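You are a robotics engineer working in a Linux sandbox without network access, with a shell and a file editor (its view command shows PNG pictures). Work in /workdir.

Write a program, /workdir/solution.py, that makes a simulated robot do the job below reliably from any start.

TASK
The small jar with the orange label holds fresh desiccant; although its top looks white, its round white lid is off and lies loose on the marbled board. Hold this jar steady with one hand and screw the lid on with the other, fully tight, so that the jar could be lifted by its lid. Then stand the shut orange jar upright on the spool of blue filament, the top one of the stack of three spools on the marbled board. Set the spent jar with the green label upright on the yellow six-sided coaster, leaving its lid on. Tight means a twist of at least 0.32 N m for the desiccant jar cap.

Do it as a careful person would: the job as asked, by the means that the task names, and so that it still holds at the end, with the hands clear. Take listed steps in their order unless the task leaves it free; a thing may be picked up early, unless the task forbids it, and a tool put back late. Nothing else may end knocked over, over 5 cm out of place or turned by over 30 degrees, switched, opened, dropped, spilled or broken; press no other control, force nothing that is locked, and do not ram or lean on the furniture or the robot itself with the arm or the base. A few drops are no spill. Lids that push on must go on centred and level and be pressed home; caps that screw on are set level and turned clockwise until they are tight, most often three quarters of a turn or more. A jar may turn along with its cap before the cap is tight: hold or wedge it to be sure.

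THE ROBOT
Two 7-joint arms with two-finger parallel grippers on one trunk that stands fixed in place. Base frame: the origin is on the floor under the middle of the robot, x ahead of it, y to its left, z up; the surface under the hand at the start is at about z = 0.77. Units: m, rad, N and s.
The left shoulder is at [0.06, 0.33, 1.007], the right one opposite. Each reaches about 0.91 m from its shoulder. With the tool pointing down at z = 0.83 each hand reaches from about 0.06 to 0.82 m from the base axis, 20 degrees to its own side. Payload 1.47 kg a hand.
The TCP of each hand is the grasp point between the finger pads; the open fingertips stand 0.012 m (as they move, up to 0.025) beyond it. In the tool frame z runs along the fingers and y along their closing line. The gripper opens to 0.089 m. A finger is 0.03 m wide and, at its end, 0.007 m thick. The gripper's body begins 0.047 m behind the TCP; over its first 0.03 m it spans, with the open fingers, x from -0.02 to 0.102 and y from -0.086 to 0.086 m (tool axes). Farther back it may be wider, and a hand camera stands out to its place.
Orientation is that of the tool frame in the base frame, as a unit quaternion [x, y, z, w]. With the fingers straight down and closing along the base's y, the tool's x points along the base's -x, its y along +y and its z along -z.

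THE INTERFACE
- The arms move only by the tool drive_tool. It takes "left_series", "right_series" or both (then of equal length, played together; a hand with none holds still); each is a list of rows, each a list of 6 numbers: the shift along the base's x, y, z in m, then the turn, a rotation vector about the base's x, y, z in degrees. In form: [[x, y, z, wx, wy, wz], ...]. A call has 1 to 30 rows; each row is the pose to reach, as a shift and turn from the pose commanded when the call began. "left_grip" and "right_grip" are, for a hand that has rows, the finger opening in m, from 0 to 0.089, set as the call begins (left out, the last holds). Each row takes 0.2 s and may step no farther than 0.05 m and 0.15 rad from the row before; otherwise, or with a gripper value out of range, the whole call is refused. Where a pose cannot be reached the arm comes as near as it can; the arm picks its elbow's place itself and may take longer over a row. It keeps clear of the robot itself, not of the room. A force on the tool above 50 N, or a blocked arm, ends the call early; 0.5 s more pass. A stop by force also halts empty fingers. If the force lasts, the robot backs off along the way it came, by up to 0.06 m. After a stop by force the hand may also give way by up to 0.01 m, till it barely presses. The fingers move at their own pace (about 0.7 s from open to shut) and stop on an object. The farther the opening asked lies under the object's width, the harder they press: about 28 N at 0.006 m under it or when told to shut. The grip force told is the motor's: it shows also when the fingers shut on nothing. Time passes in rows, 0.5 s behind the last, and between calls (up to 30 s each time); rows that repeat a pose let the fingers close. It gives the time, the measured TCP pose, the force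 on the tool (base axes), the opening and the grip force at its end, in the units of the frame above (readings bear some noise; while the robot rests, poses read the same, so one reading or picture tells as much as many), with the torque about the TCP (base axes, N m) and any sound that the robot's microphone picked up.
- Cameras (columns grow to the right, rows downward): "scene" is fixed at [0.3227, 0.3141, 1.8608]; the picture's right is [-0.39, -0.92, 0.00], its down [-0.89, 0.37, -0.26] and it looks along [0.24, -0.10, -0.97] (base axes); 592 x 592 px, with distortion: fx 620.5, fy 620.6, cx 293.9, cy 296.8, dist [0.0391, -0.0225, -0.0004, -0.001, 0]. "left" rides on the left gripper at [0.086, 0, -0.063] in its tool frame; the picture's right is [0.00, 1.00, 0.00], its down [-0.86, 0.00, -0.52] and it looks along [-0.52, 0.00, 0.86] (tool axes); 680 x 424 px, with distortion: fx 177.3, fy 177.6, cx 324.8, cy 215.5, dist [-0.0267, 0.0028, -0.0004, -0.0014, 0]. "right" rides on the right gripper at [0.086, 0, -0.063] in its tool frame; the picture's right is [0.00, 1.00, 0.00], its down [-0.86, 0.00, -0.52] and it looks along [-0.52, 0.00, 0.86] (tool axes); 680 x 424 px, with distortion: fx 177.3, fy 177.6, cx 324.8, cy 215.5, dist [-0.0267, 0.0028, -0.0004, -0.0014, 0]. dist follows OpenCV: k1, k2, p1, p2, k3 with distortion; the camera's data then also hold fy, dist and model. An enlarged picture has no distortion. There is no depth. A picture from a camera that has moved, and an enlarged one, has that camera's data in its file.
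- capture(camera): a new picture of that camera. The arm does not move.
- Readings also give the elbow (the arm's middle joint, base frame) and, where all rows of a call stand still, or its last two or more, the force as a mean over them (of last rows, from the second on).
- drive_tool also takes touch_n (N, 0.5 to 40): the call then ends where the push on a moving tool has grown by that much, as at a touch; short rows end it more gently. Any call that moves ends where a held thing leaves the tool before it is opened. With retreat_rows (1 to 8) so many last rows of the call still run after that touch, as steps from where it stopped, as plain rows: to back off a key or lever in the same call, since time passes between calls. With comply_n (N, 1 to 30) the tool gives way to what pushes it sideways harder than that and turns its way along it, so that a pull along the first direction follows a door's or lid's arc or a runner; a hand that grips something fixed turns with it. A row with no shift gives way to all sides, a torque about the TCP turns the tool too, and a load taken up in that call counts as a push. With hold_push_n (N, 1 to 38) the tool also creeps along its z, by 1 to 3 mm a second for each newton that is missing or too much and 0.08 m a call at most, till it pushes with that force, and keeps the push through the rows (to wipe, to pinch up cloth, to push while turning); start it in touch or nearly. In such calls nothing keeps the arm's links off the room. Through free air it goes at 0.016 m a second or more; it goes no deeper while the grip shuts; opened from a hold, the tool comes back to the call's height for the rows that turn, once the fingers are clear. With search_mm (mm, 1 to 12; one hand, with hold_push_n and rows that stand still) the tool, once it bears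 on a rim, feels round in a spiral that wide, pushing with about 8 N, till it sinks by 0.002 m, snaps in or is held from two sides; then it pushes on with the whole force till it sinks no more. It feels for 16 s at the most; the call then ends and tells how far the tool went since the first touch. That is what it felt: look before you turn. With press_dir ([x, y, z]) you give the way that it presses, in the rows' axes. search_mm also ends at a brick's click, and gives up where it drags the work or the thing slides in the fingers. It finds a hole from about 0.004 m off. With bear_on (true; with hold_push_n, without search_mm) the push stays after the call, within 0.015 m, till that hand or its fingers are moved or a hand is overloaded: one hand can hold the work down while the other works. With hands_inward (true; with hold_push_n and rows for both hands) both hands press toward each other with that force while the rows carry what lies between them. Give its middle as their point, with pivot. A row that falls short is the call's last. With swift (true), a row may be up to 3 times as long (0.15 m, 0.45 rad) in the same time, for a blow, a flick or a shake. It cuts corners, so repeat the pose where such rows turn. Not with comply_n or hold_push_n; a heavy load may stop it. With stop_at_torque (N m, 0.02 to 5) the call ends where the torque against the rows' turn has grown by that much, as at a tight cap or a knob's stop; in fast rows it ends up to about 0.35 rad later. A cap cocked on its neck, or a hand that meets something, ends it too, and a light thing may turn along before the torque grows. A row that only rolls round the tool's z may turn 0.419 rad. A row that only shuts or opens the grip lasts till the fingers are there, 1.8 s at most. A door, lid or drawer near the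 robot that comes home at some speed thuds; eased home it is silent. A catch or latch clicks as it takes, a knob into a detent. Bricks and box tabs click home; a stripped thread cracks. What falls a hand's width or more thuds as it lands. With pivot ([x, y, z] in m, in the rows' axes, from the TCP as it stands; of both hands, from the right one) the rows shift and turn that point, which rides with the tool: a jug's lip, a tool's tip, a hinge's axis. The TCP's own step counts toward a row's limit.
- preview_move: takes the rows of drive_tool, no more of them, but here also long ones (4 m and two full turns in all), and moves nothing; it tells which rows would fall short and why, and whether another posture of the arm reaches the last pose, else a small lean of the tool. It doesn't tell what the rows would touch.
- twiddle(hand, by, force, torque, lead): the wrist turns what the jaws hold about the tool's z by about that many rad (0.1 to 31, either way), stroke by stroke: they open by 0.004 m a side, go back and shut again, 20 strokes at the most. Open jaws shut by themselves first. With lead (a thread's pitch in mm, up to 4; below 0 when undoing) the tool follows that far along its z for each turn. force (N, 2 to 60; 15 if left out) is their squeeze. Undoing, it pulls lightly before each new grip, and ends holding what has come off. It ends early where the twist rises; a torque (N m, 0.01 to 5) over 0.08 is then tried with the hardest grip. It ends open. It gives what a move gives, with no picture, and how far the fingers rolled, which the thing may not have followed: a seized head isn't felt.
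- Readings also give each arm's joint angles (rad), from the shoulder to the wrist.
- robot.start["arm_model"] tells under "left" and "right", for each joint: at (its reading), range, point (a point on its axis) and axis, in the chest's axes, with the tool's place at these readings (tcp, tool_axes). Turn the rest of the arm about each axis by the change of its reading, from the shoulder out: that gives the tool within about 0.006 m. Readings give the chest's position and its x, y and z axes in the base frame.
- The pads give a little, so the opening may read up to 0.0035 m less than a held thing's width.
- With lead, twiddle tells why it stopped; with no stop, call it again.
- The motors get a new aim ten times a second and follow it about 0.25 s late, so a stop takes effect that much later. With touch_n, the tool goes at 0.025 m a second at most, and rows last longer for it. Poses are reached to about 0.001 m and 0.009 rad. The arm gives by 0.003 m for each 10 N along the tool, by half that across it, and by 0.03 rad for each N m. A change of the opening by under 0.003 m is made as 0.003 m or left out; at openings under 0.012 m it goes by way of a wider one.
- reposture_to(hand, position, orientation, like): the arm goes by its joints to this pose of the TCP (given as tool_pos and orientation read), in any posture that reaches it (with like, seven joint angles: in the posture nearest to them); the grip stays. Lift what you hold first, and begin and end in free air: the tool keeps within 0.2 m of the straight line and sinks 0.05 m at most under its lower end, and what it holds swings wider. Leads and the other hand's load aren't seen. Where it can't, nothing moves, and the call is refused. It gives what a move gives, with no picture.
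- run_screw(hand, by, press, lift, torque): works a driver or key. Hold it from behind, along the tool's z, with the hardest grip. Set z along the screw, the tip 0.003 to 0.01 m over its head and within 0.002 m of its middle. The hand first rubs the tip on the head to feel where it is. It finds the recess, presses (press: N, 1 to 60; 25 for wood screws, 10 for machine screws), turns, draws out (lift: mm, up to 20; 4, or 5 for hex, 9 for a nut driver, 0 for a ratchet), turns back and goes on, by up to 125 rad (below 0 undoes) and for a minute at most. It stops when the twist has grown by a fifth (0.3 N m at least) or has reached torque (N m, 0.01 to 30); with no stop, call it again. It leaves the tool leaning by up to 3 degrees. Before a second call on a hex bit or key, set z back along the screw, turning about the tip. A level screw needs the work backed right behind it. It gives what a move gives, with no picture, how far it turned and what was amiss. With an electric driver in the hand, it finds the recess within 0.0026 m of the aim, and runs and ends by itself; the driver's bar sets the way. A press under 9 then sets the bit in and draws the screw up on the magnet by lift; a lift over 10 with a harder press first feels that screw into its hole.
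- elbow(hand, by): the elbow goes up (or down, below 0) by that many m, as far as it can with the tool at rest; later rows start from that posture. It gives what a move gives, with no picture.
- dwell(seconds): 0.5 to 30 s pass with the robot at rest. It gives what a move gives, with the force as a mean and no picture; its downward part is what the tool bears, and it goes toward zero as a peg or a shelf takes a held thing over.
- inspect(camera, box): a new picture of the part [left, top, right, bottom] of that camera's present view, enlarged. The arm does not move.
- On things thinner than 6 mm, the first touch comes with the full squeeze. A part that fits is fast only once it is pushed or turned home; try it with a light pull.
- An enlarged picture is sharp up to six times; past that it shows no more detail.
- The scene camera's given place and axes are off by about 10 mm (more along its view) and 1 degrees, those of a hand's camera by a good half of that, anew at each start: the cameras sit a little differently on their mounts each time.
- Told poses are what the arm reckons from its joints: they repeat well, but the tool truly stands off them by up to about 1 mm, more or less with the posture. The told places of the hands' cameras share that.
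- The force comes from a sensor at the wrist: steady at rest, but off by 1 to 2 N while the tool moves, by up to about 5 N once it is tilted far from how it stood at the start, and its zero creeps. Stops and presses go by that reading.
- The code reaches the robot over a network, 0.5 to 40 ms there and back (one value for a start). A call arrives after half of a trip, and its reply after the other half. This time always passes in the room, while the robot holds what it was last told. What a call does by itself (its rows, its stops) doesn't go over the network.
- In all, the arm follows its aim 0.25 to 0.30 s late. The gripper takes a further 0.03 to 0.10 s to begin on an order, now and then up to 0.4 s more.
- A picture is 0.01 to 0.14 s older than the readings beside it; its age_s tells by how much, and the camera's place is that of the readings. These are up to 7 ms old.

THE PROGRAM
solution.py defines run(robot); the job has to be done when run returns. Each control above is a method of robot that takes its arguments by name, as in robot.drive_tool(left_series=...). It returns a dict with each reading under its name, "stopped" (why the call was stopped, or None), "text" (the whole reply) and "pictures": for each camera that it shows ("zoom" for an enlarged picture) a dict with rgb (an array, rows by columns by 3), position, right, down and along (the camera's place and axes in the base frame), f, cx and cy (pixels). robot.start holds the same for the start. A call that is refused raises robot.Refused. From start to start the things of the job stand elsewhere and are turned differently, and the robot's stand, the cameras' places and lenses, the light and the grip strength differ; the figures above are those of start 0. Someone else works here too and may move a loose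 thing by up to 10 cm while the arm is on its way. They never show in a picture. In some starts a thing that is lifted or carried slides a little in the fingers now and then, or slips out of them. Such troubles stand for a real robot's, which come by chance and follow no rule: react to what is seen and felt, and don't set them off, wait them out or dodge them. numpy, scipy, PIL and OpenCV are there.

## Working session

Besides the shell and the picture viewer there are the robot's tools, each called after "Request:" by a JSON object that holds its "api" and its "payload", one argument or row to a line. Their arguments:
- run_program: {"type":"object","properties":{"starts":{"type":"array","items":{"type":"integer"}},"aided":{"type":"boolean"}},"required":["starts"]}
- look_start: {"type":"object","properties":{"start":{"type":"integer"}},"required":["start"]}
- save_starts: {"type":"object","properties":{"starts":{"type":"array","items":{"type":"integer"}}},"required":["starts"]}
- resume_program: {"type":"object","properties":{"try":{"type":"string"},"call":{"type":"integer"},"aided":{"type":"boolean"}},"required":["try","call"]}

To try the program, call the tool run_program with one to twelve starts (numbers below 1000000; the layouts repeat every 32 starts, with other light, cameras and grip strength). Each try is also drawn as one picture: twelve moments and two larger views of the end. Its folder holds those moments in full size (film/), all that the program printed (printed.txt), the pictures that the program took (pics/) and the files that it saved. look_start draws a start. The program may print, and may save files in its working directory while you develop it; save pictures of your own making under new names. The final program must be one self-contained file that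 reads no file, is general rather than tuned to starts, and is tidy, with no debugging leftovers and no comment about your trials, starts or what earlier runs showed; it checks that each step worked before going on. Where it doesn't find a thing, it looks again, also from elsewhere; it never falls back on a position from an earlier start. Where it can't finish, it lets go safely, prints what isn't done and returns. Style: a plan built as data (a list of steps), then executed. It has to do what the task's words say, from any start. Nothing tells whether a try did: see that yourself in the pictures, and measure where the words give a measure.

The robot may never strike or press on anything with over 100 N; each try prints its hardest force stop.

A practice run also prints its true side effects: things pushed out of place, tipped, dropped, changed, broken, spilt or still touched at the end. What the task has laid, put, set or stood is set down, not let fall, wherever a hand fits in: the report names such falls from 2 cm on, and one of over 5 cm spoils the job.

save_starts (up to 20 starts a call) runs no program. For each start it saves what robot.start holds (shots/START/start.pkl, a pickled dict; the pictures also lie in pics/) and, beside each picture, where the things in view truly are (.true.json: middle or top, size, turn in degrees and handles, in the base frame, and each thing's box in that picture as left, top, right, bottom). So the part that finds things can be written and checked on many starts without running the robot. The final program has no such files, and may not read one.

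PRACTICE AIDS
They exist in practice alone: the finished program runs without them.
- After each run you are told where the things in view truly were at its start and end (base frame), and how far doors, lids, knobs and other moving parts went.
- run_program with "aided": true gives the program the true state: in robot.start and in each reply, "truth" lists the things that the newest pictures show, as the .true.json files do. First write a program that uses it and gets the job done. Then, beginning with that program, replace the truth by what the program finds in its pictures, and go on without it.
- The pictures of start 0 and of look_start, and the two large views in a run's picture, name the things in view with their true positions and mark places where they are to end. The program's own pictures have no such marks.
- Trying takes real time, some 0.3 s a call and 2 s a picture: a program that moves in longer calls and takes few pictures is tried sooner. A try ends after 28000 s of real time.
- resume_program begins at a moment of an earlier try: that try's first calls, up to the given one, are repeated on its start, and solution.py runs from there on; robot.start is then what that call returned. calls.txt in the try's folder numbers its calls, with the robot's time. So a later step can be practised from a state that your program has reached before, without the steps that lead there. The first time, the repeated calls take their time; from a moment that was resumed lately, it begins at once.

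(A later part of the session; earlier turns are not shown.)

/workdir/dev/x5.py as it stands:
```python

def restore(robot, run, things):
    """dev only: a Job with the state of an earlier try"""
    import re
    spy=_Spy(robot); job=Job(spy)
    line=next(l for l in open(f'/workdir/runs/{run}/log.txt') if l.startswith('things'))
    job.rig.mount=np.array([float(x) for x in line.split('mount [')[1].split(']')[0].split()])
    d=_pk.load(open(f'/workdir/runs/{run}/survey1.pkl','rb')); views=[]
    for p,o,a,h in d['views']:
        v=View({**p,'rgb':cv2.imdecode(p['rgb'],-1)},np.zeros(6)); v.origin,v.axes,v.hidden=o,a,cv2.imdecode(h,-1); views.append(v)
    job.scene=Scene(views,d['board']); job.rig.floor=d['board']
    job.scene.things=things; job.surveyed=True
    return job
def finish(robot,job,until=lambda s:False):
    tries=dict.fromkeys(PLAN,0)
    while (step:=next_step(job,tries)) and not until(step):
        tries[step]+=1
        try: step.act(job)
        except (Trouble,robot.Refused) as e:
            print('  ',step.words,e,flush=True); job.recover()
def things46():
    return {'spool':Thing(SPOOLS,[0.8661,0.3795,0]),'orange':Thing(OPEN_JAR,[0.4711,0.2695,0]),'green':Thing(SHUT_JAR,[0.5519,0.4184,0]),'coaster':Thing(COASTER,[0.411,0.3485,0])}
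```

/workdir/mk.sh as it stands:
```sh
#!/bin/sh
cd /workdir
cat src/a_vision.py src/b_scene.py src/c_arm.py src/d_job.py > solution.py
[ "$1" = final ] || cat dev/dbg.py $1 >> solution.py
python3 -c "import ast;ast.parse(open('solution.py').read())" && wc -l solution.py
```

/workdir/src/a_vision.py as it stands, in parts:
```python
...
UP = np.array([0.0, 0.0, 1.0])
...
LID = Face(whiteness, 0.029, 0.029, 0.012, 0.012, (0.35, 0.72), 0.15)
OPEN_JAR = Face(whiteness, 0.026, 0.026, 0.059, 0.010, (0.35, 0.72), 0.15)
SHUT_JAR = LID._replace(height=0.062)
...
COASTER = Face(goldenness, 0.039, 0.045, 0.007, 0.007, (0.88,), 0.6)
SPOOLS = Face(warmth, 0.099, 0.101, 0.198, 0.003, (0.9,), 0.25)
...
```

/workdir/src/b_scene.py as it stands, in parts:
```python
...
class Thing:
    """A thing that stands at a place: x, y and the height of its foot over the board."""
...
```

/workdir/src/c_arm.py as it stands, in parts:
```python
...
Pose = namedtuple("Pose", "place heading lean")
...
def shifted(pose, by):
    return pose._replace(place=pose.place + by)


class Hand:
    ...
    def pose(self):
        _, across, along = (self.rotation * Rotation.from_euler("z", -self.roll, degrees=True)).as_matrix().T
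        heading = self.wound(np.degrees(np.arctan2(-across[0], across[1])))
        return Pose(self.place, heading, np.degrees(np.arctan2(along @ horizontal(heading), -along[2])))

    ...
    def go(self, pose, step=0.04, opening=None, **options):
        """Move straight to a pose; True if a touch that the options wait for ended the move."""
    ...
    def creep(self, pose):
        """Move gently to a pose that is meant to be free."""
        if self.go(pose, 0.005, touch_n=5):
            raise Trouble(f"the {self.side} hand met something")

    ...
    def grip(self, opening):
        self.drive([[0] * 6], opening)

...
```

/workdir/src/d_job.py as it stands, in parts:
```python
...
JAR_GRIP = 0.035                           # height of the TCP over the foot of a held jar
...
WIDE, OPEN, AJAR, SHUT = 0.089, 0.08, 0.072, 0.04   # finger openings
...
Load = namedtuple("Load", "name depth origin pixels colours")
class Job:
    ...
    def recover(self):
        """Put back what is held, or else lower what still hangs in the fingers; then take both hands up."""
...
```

Request:
{"api": "resume_program", "payload": {
  "try": "032_start61",
  "call": 34
}}

```text
start 61: the program ran to its end; ended at 62 s after 18 calls; force stops 0; side effects: none; picture: runs/036_start61/film.png
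truly, at the start (base frame, m): desiccant jar middle [0.378, 0.327, 0.815], turned 113.0 degrees; filament spool middle [0.815, 0.382, 0.951], turned -10.0 degrees; desiccant jar middle [0.5, 0.42, 0.815], turned -90.0 degrees; hexagon coaster middle [0.48, 0.553, 0.789], turned -151.0 degrees; desiccant jar cap middle [0.5, 0.42, 0.842], turned -90.0 degrees; first filament printer head middle [0.646, 0.07, 0.945], slid to 0.0 (shut 0.0, open 0.235); first filament printer home button middle [0.494, -0.105, 0.821], slid to -0.0 (shut 0.0, open 0.003); memory stick middle [0.523, 0.03, 0.812], turned 90.0 degrees; first filament printer heat button middle [0.494, -0.131, 0.821], slid to -0.0 (shut 0.0, open 0.003); first filament printer feed tube middle [0.697, -0.025, 0.977]; desiccant jar cap middle [0.39, 0.2, 0.792], turned -90.0 degrees; first filament printer feed button middle [0.494, -0.156, 0.821], slid to -0.0 (shut 0.0, open 0.003); first filament printer gantry middle [0.707, 0.029, 0.962], slid to -0.0004 (shut -0.012, open 0.2); first filament printer first levelling wheel middle [0.62, 0.035, 0.853], turned to 0.0 degrees (shut -90.0, open 90.0); first filament printer extruder lever middle [0.731, 0.065, 1.011], turned to 0.0 degrees (shut 0.0, open 40.0)
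truly, at the end (base frame, m): desiccant jar middle [0.377, 0.327, 0.815], turned 113.0 degrees; filament spool middle [0.815, 0.382, 0.951], turned -10.0 degrees; desiccant jar middle [0.5, 0.42, 0.815], turned -90.0 degrees; hexagon coaster middle [0.48, 0.553, 0.789], turned -151.0 degrees; desiccant jar cap middle [0.377, 0.327, 0.845], turned -99.0 degrees; desiccant jar cap middle [0.5, 0.42, 0.842], turned -90.0 degrees; first filament printer wiring loom middle [0.678, 0.222, 0.857]; first filament printer home button middle [0.494, -0.105, 0.821], slid to -0.0 (shut 0.0, open 0.003); memory stick middle [0.523, 0.03, 0.812], turned 90.0 degrees; first filament printer heat button middle [0.494, -0.131, 0.821], slid to -0.0 (shut 0.0, open 0.003); first filament printer feed button middle [0.494, -0.156, 0.821], slid to -0.0 (shut 0.0, open 0.003); first filament printer head middle [0.646, 0.07, 0.945], slid to 0.0 (shut 0.0, open 0.235); first filament printer print button middle [0.494, -0.182, 0.821], slid to -0.0 (shut 0.0, open 0.003); first filament printer first levelling wheel middle [0.62, 0.035, 0.853], turned to 0.0 degrees (shut -90.0, open 90.0); first filament printer stop button middle [0.494, -0.207, 0.821], slid to -0.0 (shut 0.0, open 0.003); marbled board middle [0.665, 0.095, 0.778], turned -90.0 degrees
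truly, parts that move: first filament printer head slides from 0 (shut) to 235 (open) mm: 0 at the start, 0 to 0 on the way, 0 at the end; first filament printer home button slides from 0 (shut) to 3 (open) mm: -0 at the start, -0 to -0 on the way, -0 at the end; first filament printer heat button slides from 0 (shut) to 3 (open) mm: -0 at the start, -0 to -0 on the way, -0 at the end; first filament printer feed button slides from 0 (shut) to 3 (open) mm: -0 at the start, -0 to -0 on the way, -0 at the end; first filament printer gantry slides from -12 (shut) to 200 (open) mm: -0.4 at the start, -0.4 to -0.4 on the way, -0.4 at the end; first filament printer first levelling wheel turns from -90 (shut) to 90 (open) degrees: 0 at the start, 0 to 0 on the way, 0 at the end; first filament printer extruder lever turns from 0 (shut) to 40 (open) degrees: 0 at the start, 0 to 0 on the way, 0 at the end; first filament printer print button slides from 0 (shut) to 3 (open) mm: -0 at the start, -0 to -0 on the way, -0 at the end
touch [379.7 328.2  85.7] [-0.2  0.1  0.4]
  press [380.2 328.2  85.7] [-1.3 -0.3  8.2]
touch [376.7 326.3  79.9] [-0.2  0.5  0.5]
lid height 0.006145235946337202
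```

```bash
cd /workdir && cat > dev/x9.py <<'E'

def run(robot):
    T={'spool':Thing(SPOOLS,[0.815,0.382,0]),'orange':Thing(OPEN_JAR,[0.408,0.387,0]),'green':Thing(SHUT_JAR,[0.5,0.42,0]),'coaster':Thing(COASTER,[0.486,0.549,0]),'lid':Thing(LID,[0.39,0.2,0])}
    job=restore(robot,'035_start70',T)
    job.load=Load('orange',JAR_GRIP,Pose(np.array([0.408,0.387,0.035]),job.left.pose.heading,0.),None,None)
    print(job.left.width,job.left.place)
    job.recover()
    print(job.left.width,job.left.place)
E
./mk.sh "dev/x5.py dev/x9.py"
```

```text
1400 solution.py
```

Request:
{"api": "resume_program", "payload": {
  "try": "032_start70",
  "call": 28
}}

```text
start 70: the program ran to its end; ended at 52 s after 3 calls; force stops 0; side effects: none; picture: runs/037_start70/film.png
truly, at the start (base frame, m): desiccant jar middle [0.407, 0.388, 0.815], turned 23.0 degrees; filament spool middle [0.815, 0.382, 0.951], turned -10.0 degrees; desiccant jar middle [0.5, 0.42, 0.815], turned -90.0 degrees; hexagon coaster middle [0.486, 0.549, 0.789], turned -151.0 degrees; first filament printer head middle [0.646, 0.07, 0.945], slid to 0.0 (shut 0.0, open 0.235); desiccant jar cap middle [0.5, 0.42, 0.842], turned -90.0 degrees; memory stick middle [0.523, 0.03, 0.812], turned 90.0 degrees; first filament printer home button middle [0.494, -0.105, 0.821], slid to -0.0 (shut 0.0, open 0.003); first filament printer feed tube middle [0.697, -0.025, 0.977]
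truly, at the end (base frame, m): desiccant jar middle [0.408, 0.388, 0.815], turned 24.0 degrees; filament spool middle [0.815, 0.382, 0.951], turned -10.0 degrees; desiccant jar middle [0.5, 0.42, 0.815], turned -90.0 degrees; hexagon coaster middle [0.486, 0.549, 0.789], turned -151.0 degrees; desiccant jar cap middle [0.5, 0.42, 0.842], turned -90.0 degrees; desiccant jar cap middle [0.39, 0.2, 0.792], turned -90.0 degrees; first filament printer heat button middle [0.494, -0.131, 0.821], slid to -0.0 (shut 0.0, open 0.003); first filament printer feed button middle [0.494, -0.156, 0.821], slid to -0.0 (shut 0.0, open 0.003); memory stick middle [0.523, 0.03, 0.812], turned 90.0 degrees; first filament printer print button middle [0.494, -0.182, 0.821], slid to -0.0 (shut 0.0, open 0.003); first filament printer stop button middle [0.494, -0.207, 0.821], slid to -0.0 (shut 0.0, open 0.003); first filament printer file button middle [0.52, -0.21, 0.836], slid to -0.0 (shut 0.0, open 0.003); first filament printer wiring loom middle [0.678, 0.222, 0.857]; first filament printer first levelling wheel middle [0.62, 0.035, 0.853], turned to 0.0 degrees (shut -90.0, open 90.0); first filament printer head middle [0.646, 0.07, 0.945], slid to 0.0 (shut 0.0, open 0.235); first filament printer second levelling wheel middle [0.62, -0.141, 0.853], turned to 0.0 degrees (shut -90.0, open 90.0)
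truly, parts that move: first filament printer head slides from 0 (shut) to 235 (open) mm: 0 at the start, 0 to 0 on the way, 0 at the end; first filament printer home button slides from 0 (shut) to 3 (open) mm: -0 at the start, -0 to -0 on the way, -0 at the end; first filament printer heat button slides from 0 (shut) to 3 (open) mm: -0 at the start, -0 to -0 on the way, -0 at the end; first filament printer feed button slides from 0 (shut) to 3 (open) mm: -0 at the start, -0 to -0 on the way, -0 at the end; first filament printer print button slides from 0 (shut) to 3 (open) mm: -0 at the start, -0 to -0 on the way, -0 at the end; first filament printer stop button slides from 0 (shut) to 3 (open) mm: -0 at the start, -0 to -0 on the way, -0 at the end; first filament printer file button slides from 0 (shut) to 3 (open) mm: -0 at the start, -0 to -0 on the way, -0 at the end; next key slides from 0 (shut) to 3 (open) mm: -0 at the start, -0 to -0 on the way, -0 at the end
0.0557 [0.4075 0.3873 0.0751]
0.0717 [0.4077 0.3872 0.1257]
```

```bash
cd /workdir && cut -c1-200 runs/037_start70/log.txt; ./mk.sh final; awk 'length>120' solution.py | wc -l; python3 -m pyflakes solution.py 2>&1 | head
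```

```text
> recover
> put_back
  #1 t49.7 l [0.4081, 0.3875, 0.8204] w 0.0557 F [-0.2, -0.2, 0.5] Tz 0.0 -0.03 {'touch_n': 3} stopped in row 13 (left hand): the force on the tool changed by as much as was asked; the commanded pose 
  #2 t50.7 l [0.4081, 0.3875, 0.8204] w 0.0717 F [0.0, -0.2, -0.2] Tz -0.01 -0.05 {'left_grip': 0.072}   q [-0.1, -0.1, -0.1, 2.7, -0.0, 0.6, 0.9]
  #3 t52.5 l [0.4077, 0.3872, 0.9116] w 0.0717 F [-0.1, -0.1, -0.2] Tz -0.01 -0.06 {}   q [-0.1, -0.3, -0.0, 2.5, -0.0, 0.9, 0.9]
1289 solution.py
0
python3.13: No module named pyflakes
```

```bash
cd /workdir && cat > dev/x9.py <<'E'

def run(robot):
    T={'spool':Thing(SPOOLS,[0.815,0.382,0]),'orange':Thing(OPEN_JAR,[0.408,0.387,0]),'green':Thing(SHUT_JAR,[0.5,0.42,0]),'coaster':Thing(COASTER,[0.486,0.549,0]),'lid':Thing(LID,[0.39,0.2,0])}
    job=restore(robot,'035_start70',T)
    p=job.left.pose
    job.left.creep(p._replace(place=np.array([0.4075,0.3878,0.075])))
    job.left.grip(SHUT)
    job.load=Load('orange',JAR_GRIP,Pose(np.array([0.408,0.387,0.035]),job.left.pose.heading,0.),None,None)
    job.left.go(shifted(job.left.pose,0.015*UP),0.005)
    print(job.left.width,job.left.place)
    job.recover()
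    print(job.left.width,job.left.place)
E
./mk.sh "dev/x5.py dev/x9.py"
```

```text
1404 solution.py
```

Request:
{"api": "resume_program", "payload": {
  "try": "032_start70",
  "call": 24
}}

```text
start 70: the program ran to its end; ended at 49 s after 6 calls; force stops 0; side effects: none; picture: runs/038_start70/film.png
truly, at the start (base frame, m): desiccant jar middle [0.407, 0.388, 0.815], turned 23.0 degrees; filament spool middle [0.815, 0.382, 0.951], turned -10.0 degrees; desiccant jar middle [0.5, 0.42, 0.815], turned -90.0 degrees; hexagon coaster middle [0.486, 0.549, 0.789], turned -151.0 degrees; first filament printer head middle [0.646, 0.07, 0.945], slid to 0.0 (shut 0.0, open 0.235); desiccant jar cap middle [0.5, 0.42, 0.842], turned -90.0 degrees; memory stick middle [0.523, 0.03, 0.812], turned 90.0 degrees; first filament printer home button middle [0.494, -0.105, 0.821], slid to -0.0 (shut 0.0, open 0.003); first filament printer feed tube middle [0.697, -0.025, 0.977]
truly, at the end (base frame, m): desiccant jar middle [0.408, 0.388, 0.815], turned 25.0 degrees; filament spool middle [0.815, 0.382, 0.951], turned -10.0 degrees; desiccant jar middle [0.5, 0.42, 0.815], turned -90.0 degrees; hexagon coaster middle [0.486, 0.549, 0.789], turned -151.0 degrees; desiccant jar cap middle [0.5, 0.42, 0.842], turned -90.0 degrees; desiccant jar cap middle [0.39, 0.2, 0.792], turned -90.0 degrees; first filament printer heat button middle [0.494, -0.131, 0.821], slid to -0.0 (shut 0.0, open 0.003); first filament printer feed button middle [0.494, -0.156, 0.821], slid to -0.0 (shut 0.0, open 0.003); memory stick middle [0.523, 0.03, 0.812], turned 90.0 degrees; first filament printer print button middle [0.494, -0.182, 0.821],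 slid to -0.0 (shut 0.0, open 0.003); first filament printer stop button middle [0.494, -0.207, 0.821], slid to -0.0 (shut 0.0, open 0.003); first filament printer file button middle [0.52, -0.21, 0.836], slid to -0.0 (shut 0.0, open 0.003); first filament printer wiring loom middle [0.678, 0.222, 0.857]; first filament printer first levelling wheel middle [0.62, 0.035, 0.853], turned to 0.0 degrees (shut -90.0, open 90.0); first filament printer head middle [0.646, 0.07, 0.945], slid to 0.0 (shut 0.0, open 0.235); first filament printer second levelling wheel middle [0.62, -0.141, 0.853], turned to 0.0 degrees (shut -90.0, open 90.0)
truly, parts that move: first filament printer head slides from 0 (shut) to 235 (open) mm: 0 at the start, 0 to 0 on the way, 0 at the end; first filament printer home button slides from 0 (shut) to 3 (open) mm: -0 at the start, -0 to -0 on the way, -0 at the end; first filament printer heat button slides from 0 (shut) to 3 (open) mm: -0 at the start, -0 to -0 on the way, -0 at the end; first filament printer feed button slides from 0 (shut) to 3 (open) mm: -0 at the start, -0 to -0 on the way, -0 at the end; first filament printer print button slides from 0 (shut) to 3 (open) mm: -0 at the start, -0 to -0 on the way, -0 at the end; first filament printer stop button slides from 0 (shut) to 3 (open) mm: -0 at the start, -0 to -0 on the way, -0 at the end; first filament printer file button slides from 0 (shut) to 3 (open) mm: -0 at the start, -0 to -0 on the way, -0 at the end; first filament printer first levelling wheel turns from -90 (shut) to 90 (open) degrees: 0 at the start, 0 to 0 on the way, 0 at the end
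0.0486 [0.4083 0.3874 0.0899]
0.0717 [0.4077 0.3873 0.1243]
```

```bash
cd /workdir && cut -c1-160 runs/038_start70/log.txt; ./mk.sh final
```

```text
  #1 t42.0 l [0.4078, 0.3876, 0.8612] w 0.08 F [-0.3, -0.2, 0.0] Tz 0.0 -0.04 {'touch_n': 5}   q [-0.1, -0.2, -0.1, 2.6, -0.0, 0.8, 0.9]
  #2 t43.2 l [0.4079, 0.3876, 0.8613] w 0.0486 F [-0.2, 0.0, 0.6] Tz 0.0 -0.01 {'left_grip': 0.04}   q [-0.1, -0.2, -0.1, 2.6, -0.0, 0.8, 0.9]
  #3 t44.7 l [0.4083, 0.3874, 0.8758] w 0.0486 F [-0.5, 0.2, -1.2] Tz -0.01 -0.05 {}   q [-0.1, -0.3, -0.1, 2.6, -0.0, 0.8, 0.9]
> recover
  #4 t46.5 l [0.4082, 0.3873, 0.8595] w 0.0483 F [-0.5, -0.2, 0.7] Tz 0.01 -0.07 {'touch_n': 3} stopped in row 6 (left hand): the force on the tool changed by a
  #5 t47.5 l [0.4082, 0.3873, 0.8595] w 0.0717 F [0.1, -0.2, -0.2] Tz -0.01 -0.06 {'left_grip': 0.072}   q [-0.1, -0.2, -0.1, 2.6, -0.0, 0.7, 0.9]
  #6 t48.9 l [0.4077, 0.3873, 0.9102] w 0.0717 F [0.0, 0.1, 0.1] Tz -0.01 -0.05 {}   q [-0.1, -0.3, -0.1, 2.5, -0.0, 0.9, 0.9]
1289 solution.py
```

Request:
{"api": "run_program", "payload": {
  "starts": [72,73,74,75,76,77,78,79,80,81,82,83]
}}

```text
start 72: the program ran to its end; ended at 240 s after 200 calls; force stops 0; side effects: none; picture: runs/039_start72/film.png
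truly, at the start (base frame, m): desiccant jar middle [0.418, 0.377, 0.815], turned -157.0 degrees; filament spool middle [0.815, 0.382, 0.951], turned -10.0 degrees; desiccant jar middle [0.5, 0.42, 0.815], turned -90.0 degrees; hexagon coaster middle [0.479, 0.524, 0.789], turned 159.0 degrees; first filament printer head middle [0.646, 0.07, 0.945], slid to 0.0 (shut 0.0, open 0.235); desiccant jar cap middle [0.5, 0.42, 0.842], turned -90.0 degrees; memory stick middle [0.523, 0.03, 0.812], turned 90.0 degrees; first filament printer home button middle [0.494, -0.105, 0.821], slid to -0.0 (shut 0.0, open 0.003); desiccant jar cap middle [0.39, 0.2, 0.792], turned -90.0 degrees; first filament printer feed tube middle [0.697, -0.025, 0.977]; first filament printer heat button middle [0.494, -0.131, 0.821], slid to -0.0 (shut 0.0, open 0.003)
truly, at the end (base frame, m): desiccant jar middle [0.786, 0.387, 1.013], turned -72.0 degrees; filament spool middle [0.815, 0.382, 0.951], turned -10.0 degrees; desiccant jar middle [0.477, 0.524, 0.822], turned -90.0 degrees; hexagon coaster middle [0.479, 0.524, 0.789], turned 159.0 degrees; first filament printer home button middle [0.494, -0.105, 0.821], slid to -0.0 (shut 0.0, open 0.003); first filament printer heat button middle [0.494, -0.131, 0.821], slid to -0.0 (shut 0.0, open 0.003); first filament printer feed button middle [0.494, -0.156, 0.821], slid to -0.0 (shut 0.0, open 0.003); memory stick middle [0.523, 0.03, 0.812], turned 90.0 degrees; first filament printer print button middle [0.494, -0.182, 0.821], slid to -0.0 (shut 0.0, open 0.003); first filament printer stop button middle [0.494, -0.207, 0.821], slid to -0.0 (shut 0.0, open 0.003); first filament printer file button middle [0.52, -0.21, 0.836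], slid to -0.0 (shut 0.0, open 0.003); desiccant jar cap middle [0.477, 0.524, 0.849], turned -90.0 degrees; first filament printer first levelling wheel middle [0.62, 0.035, 0.853], turned to 0.0 degrees (shut -90.0, open 90.0); first filament printer head middle [0.646, 0.07, 0.945], slid to 0.0 (shut 0.0, open 0.235); first filament printer second levelling wheel middle [0.62, -0.141, 0.853], turned to 0.0 degrees (shut -90.0, open 90.0); first filament printer power switch middle [0.605, -0.198, 0.838], turned to -9.0 degrees (shut -9.0, open 9.0)
truly, parts that move: first filament printer head slides from 0 (shut) to 235 (open) mm: 0 at the start, 0 to 0 on the way, 0 at the end; first filament printer home button slides from 0 (shut) to 3 (open) mm: -0 at the start, -0 to -0 on the way, -0 at the end; first filament printer heat button slides from 0 (shut) to 3 (open) mm: -0 at the start, -0 to -0 on the way, -0 at the end; first filament printer feed button slides from 0 (shut) to 3 (open) mm: -0 at the start, -0 to -0 on the way, -0 at the end; first filament printer print button slides from 0 (shut) to 3 (open) mm: -0 at the start, -0 to -0 on the way, -0 at the end; first filament printer stop button slides from 0 (shut) to 3 (open) mm: -0 at the start, -0 to -0 on the way, -0 at the end; first filament printer file button slides from 0 (shut) to 3 (open) mm: -0 at the start, -0 to -0 on the way, -0 at the end; first filament printer first levelling wheel turns from -90 (shut) to 90 (open) degrees: 0 at the start, 0 to 0 on the way, 0 at the end
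the lid is tight after 269 degrees, at 0.56 N m
all done

start 73: the program ran to its end; ended at 297 s after 239 calls; force stops 0; side effects: none; picture: runs/039_start73/film.png
truly, at the start (base frame, m): desiccant jar middle [0.455, 0.323, 0.815], turned -36.0 degrees; filament spool middle [0.865, 0.382, 0.951], turned -10.0 degrees; desiccant jar middle [0.55, 0.42, 0.815], turned -90.0 degrees; hexagon coaster middle [0.597, 0.303, 0.789], turned -37.0 degrees; first filament printer head middle [0.696, 0.07, 0.945], slid to 0.0 (shut 0.0, open 0.235); desiccant jar cap middle [0.44, 0.2, 0.792], turned -90.0 degrees; memory stick middle [0.573, 0.03, 0.812], turned 90.0 degrees; first filament printer home button middle [0.544, -0.105, 0.821], slid to -0.0 (shut 0.0, open 0.003); desktop computer power button middle [0.31, 0.776, 0.891], slid to -0.0 (shut 0.0, open 0.003); first filament printer heat button middle [0.544, -0.131, 0.821], slid to -0.0 (shut 0.0, open 0.003); first filament printer first levelling wheel middle [0.67, 0.035, 0.853], turned to 0.0 degrees (shut -90.0, open 90.0); desiccant jar cap middle [0.55, 0.42, 0.842], turned -90.0 degrees; first filament printer feed tube middle [0.747, -0.025, 0.977]; first filament printer feed button middle [0.544, -0.156, 0.821], slid to -0.0 (shut 0.0, open 0.003); first filament printer gantry middle [0.757, 0.029, 0.962], slid to -0.0004 (shut -0.012, open 0.2); first filament printer extruder lever middle [0.781, 0.065, 1.011], turned to 0.0 degrees (shut 0.0, open 40.0)
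truly, at the end (base frame, m): desiccant jar middle [0.838, 0.388, 1.013], turned 24.0 degrees; filament spool middle [0.865, 0.382, 0.951], turned -10.0 degrees; desiccant jar middle [0.595, 0.306, 0.822], turned -90.0 degrees; hexagon coaster middle [0.597, 0.303, 0.789], turned -37.0 degrees; first filament printer home button middle [0.544, -0.105, 0.821], slid to -0.0 (shut 0.0, open 0.003); first filament printer heat button middle [0.544, -0.131, 0.821], slid to -0.0 (shut 0.0, open 0.003); first filament printer feed button middle [0.544, -0.156, 0.821], slid to -0.0 (shut 0.0, open 0.003); memory stick middle [0.573, 0.03, 0.812], turned 90.0 degrees; first filament printer print button middle [0.544, -0.182, 0.821], slid to -0.0 (shut 0.0, open 0.003); first filament printer stop button middle [0.544, -0.207, 0.821], slid to -0.0 (shut 0.0, open 0.003); first filament printer file button middle [0.57, -0.21, 0.836], slid to -0.0 (shut 0.0, open 0.003); desiccant jar cap middle [0.595, 0.306, 0.849], turned -90.0 degrees; first filament printer first levelling wheel middle [0.67, 0.035, 0.853], turned to 0.0 degrees (shut -90.0, open 90.0); first filament printer head middle [0.696, 0.07, 0.945], slid to 0.0 (shut 0.0, open 0.235); first filament printer second levelling wheel middle [0.67, -0.141, 0.853], turned to 0.0 degrees (shut -90.0, open 90.0); first filament printer power switch middle [0.655, -0.198, 0.838], turned to -9.0 degrees (shut -9.0, open 9.0)
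truly, parts that move: first filament printer head slides from 0 (shut) to 235 (open) mm: 0 at the start, 0 to 0 on the way, 0 at the end; first filament printer home button slides from 0 (shut) to 3 (open) mm: -0 at the start, -0 to -0 on the way, -0 at the end; desktop computer power button slides from 0 (shut) to 3 (open) mm: -0 at the start, -0 to -0 on the way, -0 at the end; first filament printer heat button slides from 0 (shut) to 3 (open) mm: -0 at the start, -0 to -0 on the way, -0 at the end; first filament printer first levelling wheel turns from -90 (shut) to 90 (open) degrees: 0 at the start, 0 to 0 on the way, 0 at the end; first filament printer feed button slides from 0 (shut) to 3 (open) mm: -0 at the start, -0 to -0 on the way, -0 at the end; first filament printer gantry slides from -12 (shut) to 200 (open) mm: -0.4 at the start, -0.4 to -0.4 on the way, -0.4 at the end; first filament printer extruder lever turns from 0 (shut) to 40 (open) degrees: 0 at the start, 0 to 0 on the way, 0 at the end
set the lid on the orange jar: the lid does not go over the neck
the lid is tight after 266 degrees, at 0.56 N m
all done

start 74: the program ran to its end; ended at 349 s after 261 calls; force stops 0; side effects: none; picture: runs/039_start74/film.png
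truly, at the start (base frame, m): desiccant jar middle [0.406, 0.377, 0.815], turned -110.0 degrees; filament spool middle [0.815, 0.382, 0.951], turned -10.0 degrees; desiccant jar middle [0.5, 0.42, 0.815], turned -90.0 degrees; hexagon coaster middle [0.585, 0.529, 0.789], turned 9.0 degrees; desiccant jar cap middle [0.5, 0.42, 0.842], turned -90.0 degrees; first filament printer head middle [0.646, 0.07, 0.945], slid to 0.0 (shut 0.0, open 0.235); desiccant jar cap middle [0.39, 0.2, 0.792], turned -90.0 degrees; memory stick middle [0.523, 0.03, 0.812], turned 90.0 degrees; desktop computer power button middle [0.26, 0.776, 0.891], slid to -0.0 (shut 0.0, open 0.003); first filament printer home button middle [0.494, -0.105, 0.821], slid to -0.0 (shut 0.0, open 0.003); first filament printer feed tube middle [0.697, -0.025, 0.977]
truly, at the end (base frame, m): desiccant jar middle [0.786, 0.386, 1.013], turned -48.0 degrees; filament spool middle [0.815, 0.382, 0.951], turned -10.0 degrees; desiccant jar middle [0.584, 0.527, 0.822], turned -93.0 degrees; hexagon coaster middle [0.585, 0.529, 0.789], turned 9.0 degrees; memory stick middle [0.523, 0.03, 0.812], turned 90.0 degrees; first filament printer first levelling wheel middle [0.62, 0.035, 0.853], turned to 0.0 degrees (shut -90.0, open 90.0); first filament printer head middle [0.646, 0.07, 0.945], slid to 0.0 (shut 0.0, open 0.235); first filament printer second levelling wheel middle [0.62, -0.141, 0.853], turned to 0.0 degrees (shut -90.0, open 90.0); desiccant jar cap middle [0.584, 0.527, 0.849], turned -93.0 degrees; first filament printer feed tube middle [0.697, -0.025, 0.977]; first filament printer middle [0.68, -0.012, 1.098], turned -90.0 degrees; desiccant jar cap middle [0.786, 0.386,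 1.04], turned 69.0 degrees; first filament printer gantry middle [0.707, 0.029, 0.962], slid to -0.0004 (shut -0.012, open 0.2); build plate middle [0.693, -0.053, 0.886], turned -90.0 degrees; first filament printer bed middle [0.705, -0.053, 0.876], slid to 0.0 (shut -0.07, open 0.125); first filament printer extruder lever middle [0.731, 0.065, 1.011], turned to 0.0 degrees (shut 0.0, open 40.0)
truly, parts that move: first filament printer head slides from 0 (shut) to 235 (open) mm: 0 at the start, 0 to 0 on the way, 0 at the end; desktop computer power button slides from 0 (shut) to 3 (open) mm: -0 at the start, -0 to -0 on the way, -0 at the end; first filament printer home button slides from 0 (shut) to 3 (open) mm: -0 at the start, -0 to -0 on the way, -0 at the end; first filament printer heat button slides from 0 (shut) to 3 (open) mm: -0 at the start, -0 to -0 on the way, -0 at the end; first filament printer feed button slides from 0 (shut) to 3 (open) mm: -0 at the start, -0 to -0 on the way, -0 at the end; first filament printer print button slides from 0 (shut) to 3 (open) mm: -0 at the start, -0 to -0 on the way, -0 at the end; first filament printer stop button slides from 0 (shut) to 3 (open) mm: -0 at the start, -0 to -0 on the way, -0 at the end; first filament printer file button slides from 0 (shut) to 3 (open) mm: -0 at the start, -0 to -0 on the way, -0 at the end
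stand the orange jar where both hands can work: the orange jar is no longer where it was
the lid is tight after 263 degrees, at 0.50 N m
stand the orange jar on the blue spool: the orange jar has slid in the fingers
stand the orange jar on the blue spool: the orange jar has slid in the fingers
all done

start 75: the program ran to its end; ended at 210 s after 172 calls; force stops 0; side effects: none; picture: runs/039_start75/film.png
truly, at the start (base frame, m): desiccant jar middle [0.359, 0.26, 0.815], turned -174.0 degrees; filament spool middle [0.815, 0.382, 0.951], turned -10.0 degrees; desiccant jar middle [0.5, 0.42, 0.815], turned -90.0 degrees; hexagon coaster middle [0.605, 0.52, 0.789], turned -83.0 degrees; desiccant jar cap middle [0.5, 0.42, 0.842], turned -90.0 degrees; first filament printer head middle [0.646, 0.07, 0.945], slid to 0.0 (shut 0.0, open 0.235)
truly, at the end (base frame, m): desiccant jar middle [0.785, 0.383, 1.013], turned -85.0 degrees; filament spool middle [0.815, 0.382, 0.951], turned -10.0 degrees; desiccant jar middle [0.603, 0.519, 0.822], turned -93.0 degrees; hexagon coaster middle [0.605, 0.52, 0.789], turned -83.0 degrees; first filament printer home button middle [0.494, -0.105, 0.821], slid to -0.0 (shut 0.0, open 0.003); first filament printer heat button middle [0.494, -0.131, 0.821], slid to -0.0 (shut 0.0, open 0.003); first filament printer feed button middle [0.494, -0.156, 0.821], slid to -0.0 (shut 0.0, open 0.003); memory stick middle [0.523, 0.03, 0.812], turned 90.0 degrees; first filament printer print button middle [0.494, -0.182, 0.821], slid to -0.0 (shut 0.0, open 0.003); first filament printer stop button middle [0.494, -0.207, 0.821], slid to -0.0 (shut 0.0, open 0.003); first filament printer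 file button middle [0.52, -0.21, 0.836], slid to -0.0 (shut 0.0, open 0.003); first filament printer first levelling wheel middle [0.62, 0.035, 0.853], turned to 0.0 degrees (shut -90.0, open 90.0); first filament printer head middle [0.646, 0.07, 0.945], slid to 0.0 (shut 0.0, open 0.235); first filament printer second levelling wheel middle [0.62, -0.141, 0.853], turned to 0.0 degrees (shut -90.0, open 90.0); first filament printer power switch middle [0.605, -0.198, 0.838], turned to -9.0 degrees (shut -9.0, open 9.0); desiccant jar cap middle [0.603, 0.519, 0.849], turned -93.0 degrees
truly, parts that move: first filament printer head slides from 0 (shut) to 235 (open) mm: 0 at the start, 0 to 0 on the way, 0 at the end; first filament printer home button slides from 0 (shut) to 3 (open) mm: -0 at the start, -0 to -0 on the way, -0 at the end; first filament printer heat button slides from 0 (shut) to 3 (open) mm: -0 at the start, -0 to -0 on the way, -0 at the end; first filament printer feed button slides from 0 (shut) to 3 (open) mm: -0 at the start, -0 to -0 on the way, -0 at the end; first filament printer print button slides from 0 (shut) to 3 (open) mm: -0 at the start, -0 to -0 on the way, -0 at the end; first filament printer stop button slides from 0 (shut) to 3 (open) mm: -0 at the start, -0 to -0 on the way, -0 at the end; first filament printer file button slides from 0 (shut) to 3 (open) mm: -0 at the start, -0 to -0 on the way, -0 at the end; first filament printer first levelling wheel turns from -90 (shut) to 90 (open) degrees: 0 at the start, 0 to 0 on the way, 0 at the end
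the lid is tight after 263 degrees, at 0.51 N m
all done

start 76: the program ran to its end; ended at 224 s after 188 calls; force stops 0; side effects: none; picture: runs/039_start76/film.png
truly, at the start (base frame, m): desiccant jar middle [0.404, 0.397, 0.815], turned 39.0 degrees; filament spool middle [0.815, 0.382, 0.951], turned -10.0 degrees; desiccant jar middle [0.5, 0.42, 0.815], turned -90.0 degrees; hexagon coaster middle [0.391, 0.536, 0.789], turned -97.0 degrees; first filament printer head middle [0.646, 0.07, 0.945], slid to 0.0 (shut 0.0, open 0.235); desiccant jar cap middle [0.5, 0.42, 0.842], turned -90.0 degrees; first filament printer feed tube middle [0.697, -0.025, 0.977]; memory stick middle [0.523, 0.03, 0.812], turned 90.0 degrees; first filament printer gantry middle [0.707, 0.029, 0.962], slid to -0.0004 (shut -0.012, open 0.2); first filament printer extruder lever middle [0.731, 0.065, 1.011], turned to 0.0 degrees (shut 0.0, open 40.0); first filament printer home button middle [0.494, -0.105, 0.821], slid to -0.0 (shut 0.0, open 0.003); first filament printer first levelling wheel middle [0.62, 0.035, 0.853], turned to 0.0 degrees (shut -90.0, open 90.0); first filament printer heat button middle [0.494, -0.131, 0.821], slid to -0.0 (shut 0.0, open 0.003); first filament printer feed button middle [0.494, -0.156, 0.821], slid to -0.0 (shut 0.0, open 0.003); first filament printer middle [0.68, -0.012, 1.098], turned -90.0 degrees; desiccant jar cap middle [0.39, 0.2, 0.792], turned -90.0 degrees
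truly, at the end (base frame, m): desiccant jar middle [0.787, 0.388, 1.013], turned 128.0 degrees; filament spool middle [0.815, 0.382, 0.951], turned -10.0 degrees; desiccant jar middle [0.392, 0.537, 0.822], turned -90.0 degrees; hexagon coaster middle [0.391, 0.536, 0.789], turned -97.0 degrees; memory stick middle [0.523, 0.03, 0.812], turned 90.0 degrees; desiccant jar cap middle [0.392, 0.537, 0.849], turned -90.0 degrees; first filament printer first levelling wheel middle [0.62, 0.035, 0.853], turned to 0.0 degrees (shut -90.0, open 90.0); first filament printer head middle [0.646, 0.07, 0.945], slid to 0.0 (shut 0.0, open 0.235); first filament printer second levelling wheel middle [0.62, -0.141, 0.853], turned to 0.0 degrees (shut -90.0, open 90.0); first filament printer feed tube middle [0.697, -0.025, 0.977]; first filament printer middle [0.68, -0.012, 1.098], turned -90.0 degrees; desiccant jar cap middle [0.787, 0.388, 1.04], turned 97.0 degrees; first filament printer gantry middle [0.707, 0.029, 0.962], slid to -0.0004 (shut -0.012, open 0.2); build plate middle [0.693, -0.053, 0.886], turned -90.0 degrees; first filament printer bed middle [0.705, -0.053, 0.876], slid to 0.0 (shut -0.07, open 0.125); first filament printer extruder lever middle [0.731, 0.065, 1.011], turned to 0.0 degrees (shut 0.0, open 40.0)
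truly, parts that move: first filament printer head slides from 0 (shut) to 235 (open) mm: 0 at the start, 0 to 0 on the way, 0 at the end; first filament printer gantry slides from -12 (shut) to 200 (open) mm: -0.4 at the start, -0.4 to -0.4 on the way, -0.4 at the end; first filament printer extruder lever turns from 0 (shut) to 40 (open) degrees: 0 at the start, 0 to 0 on the way, 0 at the end; first filament printer home button slides from 0 (shut) to 3 (open) mm: -0 at the start, -0 to -0 on the way, -0 at the end; first filament printer first levelling wheel turns from -90 (shut) to 90 (open) degrees: 0 at the start, 0 to 0 on the way, 0 at the end; first filament printer heat button slides from 0 (shut) to 3 (open) mm: -0 at the start, -0 to -0 on the way, -0 at the end; first filament printer feed button slides from 0 (shut) to 3 (open) mm: -0 at the start, -0 to -0 on the way, -0 at the end; first filament printer print button slides from 0 (shut) to 3 (open) mm: -0 at the start, -0 to -0 on the way, -0 at the end
the lid is tight after 263 degrees, at 0.51 N m
all done

start 77: the program ran to its end; ended at 305 s after 246 calls; force stops 0; side effects: none; picture: runs/039_start77/film.png
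truly, at the start (base frame, m): desiccant jar middle [0.376, 0.382, 0.815], turned 175.0 degrees; filament spool middle [0.815, 0.382, 0.951], turned -10.0 degrees; desiccant jar middle [0.5, 0.42, 0.815], turned -90.0 degrees; hexagon coaster middle [0.561, 0.55, 0.789], turned -121.0 degrees; first filament printer head middle [0.646, 0.07, 0.945], slid to 0.0 (shut 0.0, open 0.235); memory stick middle [0.523, 0.03, 0.812], turned 90.0 degrees; first filament printer home button middle [0.494, -0.105, 0.821], slid to -0.0 (shut 0.0, open 0.003); desiccant jar cap middle [0.39, 0.2, 0.792], turned -90.0 degrees; first filament printer heat button middle [0.494, -0.131, 0.821], slid to -0.0 (shut 0.0, open 0.003); first filament printer feed tube middle [0.697, -0.025, 0.977]; first filament printer feed button middle [0.494, -0.156, 0.821], slid to -0.0 (shut 0.0, open 0.003); first filament printer first levelling wheel middle [0.62, 0.035, 0.853], turned to 0.0 degrees (shut -90.0, open 90.0); first filament printer gantry middle [0.707, 0.029, 0.962], slid to -0.0004 (shut -0.012, open 0.2); first filament printer extruder lever middle [0.731, 0.065, 1.011], turned to 0.0 degrees (shut 0.0, open 40.0)
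truly, at the end (base frame, m): desiccant jar middle [0.784, 0.387, 1.013], turned -112.0 degrees; filament spool middle [0.815, 0.382, 0.951], turned -10.0 degrees; desiccant jar middle [0.56, 0.549, 0.822], turned -90.0 degrees; hexagon coaster middle [0.561, 0.55, 0.789], turned -121.0 degrees; first filament printer home button middle [0.494, -0.105, 0.821], slid to -0.0 (shut 0.0, open 0.003); first filament printer heat button middle [0.494, -0.131, 0.821], slid to -0.0 (shut 0.0, open 0.003); first filament printer feed button middle [0.494, -0.156, 0.821], slid to -0.0 (shut 0.0, open 0.003); memory stick middle [0.523, 0.03, 0.812], turned 90.0 degrees; first filament printer print button middle [0.494, -0.182, 0.821], slid to -0.0 (shut 0.0, open 0.003); first filament printer stop button middle [0.494, -0.207, 0.821], slid to -0.0 (shut 0.0, open 0.003); first filament printer file button middle [0.52, -0.21, 0.836], slid to -0.0 (shut 0.0, open 0.003); first filament printer first levelling wheel middle [0.62, 0.035, 0.853], turned to 0.0 degrees (shut -90.0, open 90.0); first filament printer head middle [0.646, 0.07, 0.945], slid to 0.0 (shut 0.0, open 0.235); first filament printer second levelling wheel middle [0.62, -0.141, 0.853], turned to 0.0 degrees (shut -90.0, open 90.0); desiccant jar cap middle [0.56, 0.549, 0.849], turned -90.0 degrees; first filament printer power switch middle [0.605, -0.198, 0.838], turned to -9.0 degrees (shut -9.0, open 9.0)
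truly, parts that move: first filament printer head slides from 0 (shut) to 235 (open) mm: 0 at the start, 0 to 0 on the way, 0 at the end; first filament printer home button slides from 0 (shut) to 3 (open) mm: -0 at the start, -0 to -0 on the way, -0 at the end; first filament printer heat button slides from 0 (shut) to 3 (open) mm: -0 at the start, -0 to -0 on the way, -0 at the end; first filament printer feed button slides from 0 (shut) to 3 (open) mm: -0 at the start, -0 to -0 on the way, -0 at the end; first filament printer first levelling wheel turns from -90 (shut) to 90 (open) degrees: 0 at the start, 0 to 0 on the way, 0 at the end; first filament printer gantry slides from -12 (shut) to 200 (open) mm: -0.4 at the start, -0.4 to -0.4 on the way, -0.4 at the end; first filament printer extruder lever turns from 0 (shut) to 40 (open) degrees: 0 at the start, 0 to 0 on the way, 0 at the end; first filament printer print button slides from 0 (shut) to 3 (open) mm: -0 at the start, -0 to -0 on the way, -0 at the end
the lid is tight after 265 degrees, at 0.57 N m
stand the orange jar on the blue spool: the orange jar has slid in the fingers
stand the orange jar on the blue spool: the orange jar has slid in the fingers
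all done

start 78: the program ran to its end; ended at 238 s after 206 calls; force stops 0; side effects: none; picture: runs/039_start78/film.png
truly, at the start (base frame, m): desiccant jar middle [0.511, 0.281, 0.815], turned -28.0 degrees; filament spool middle [0.865, 0.382, 0.951], turned -10.0 degrees; desiccant jar middle [0.55, 0.42, 0.815], turned -90.0 degrees; hexagon coaster middle [0.409, 0.349, 0.789], turned -83.0 degrees; desiccant jar cap middle [0.55, 0.42, 0.842], turned -90.0 degrees; desiccant jar cap middle [0.44, 0.2, 0.792], turned -90.0 degrees
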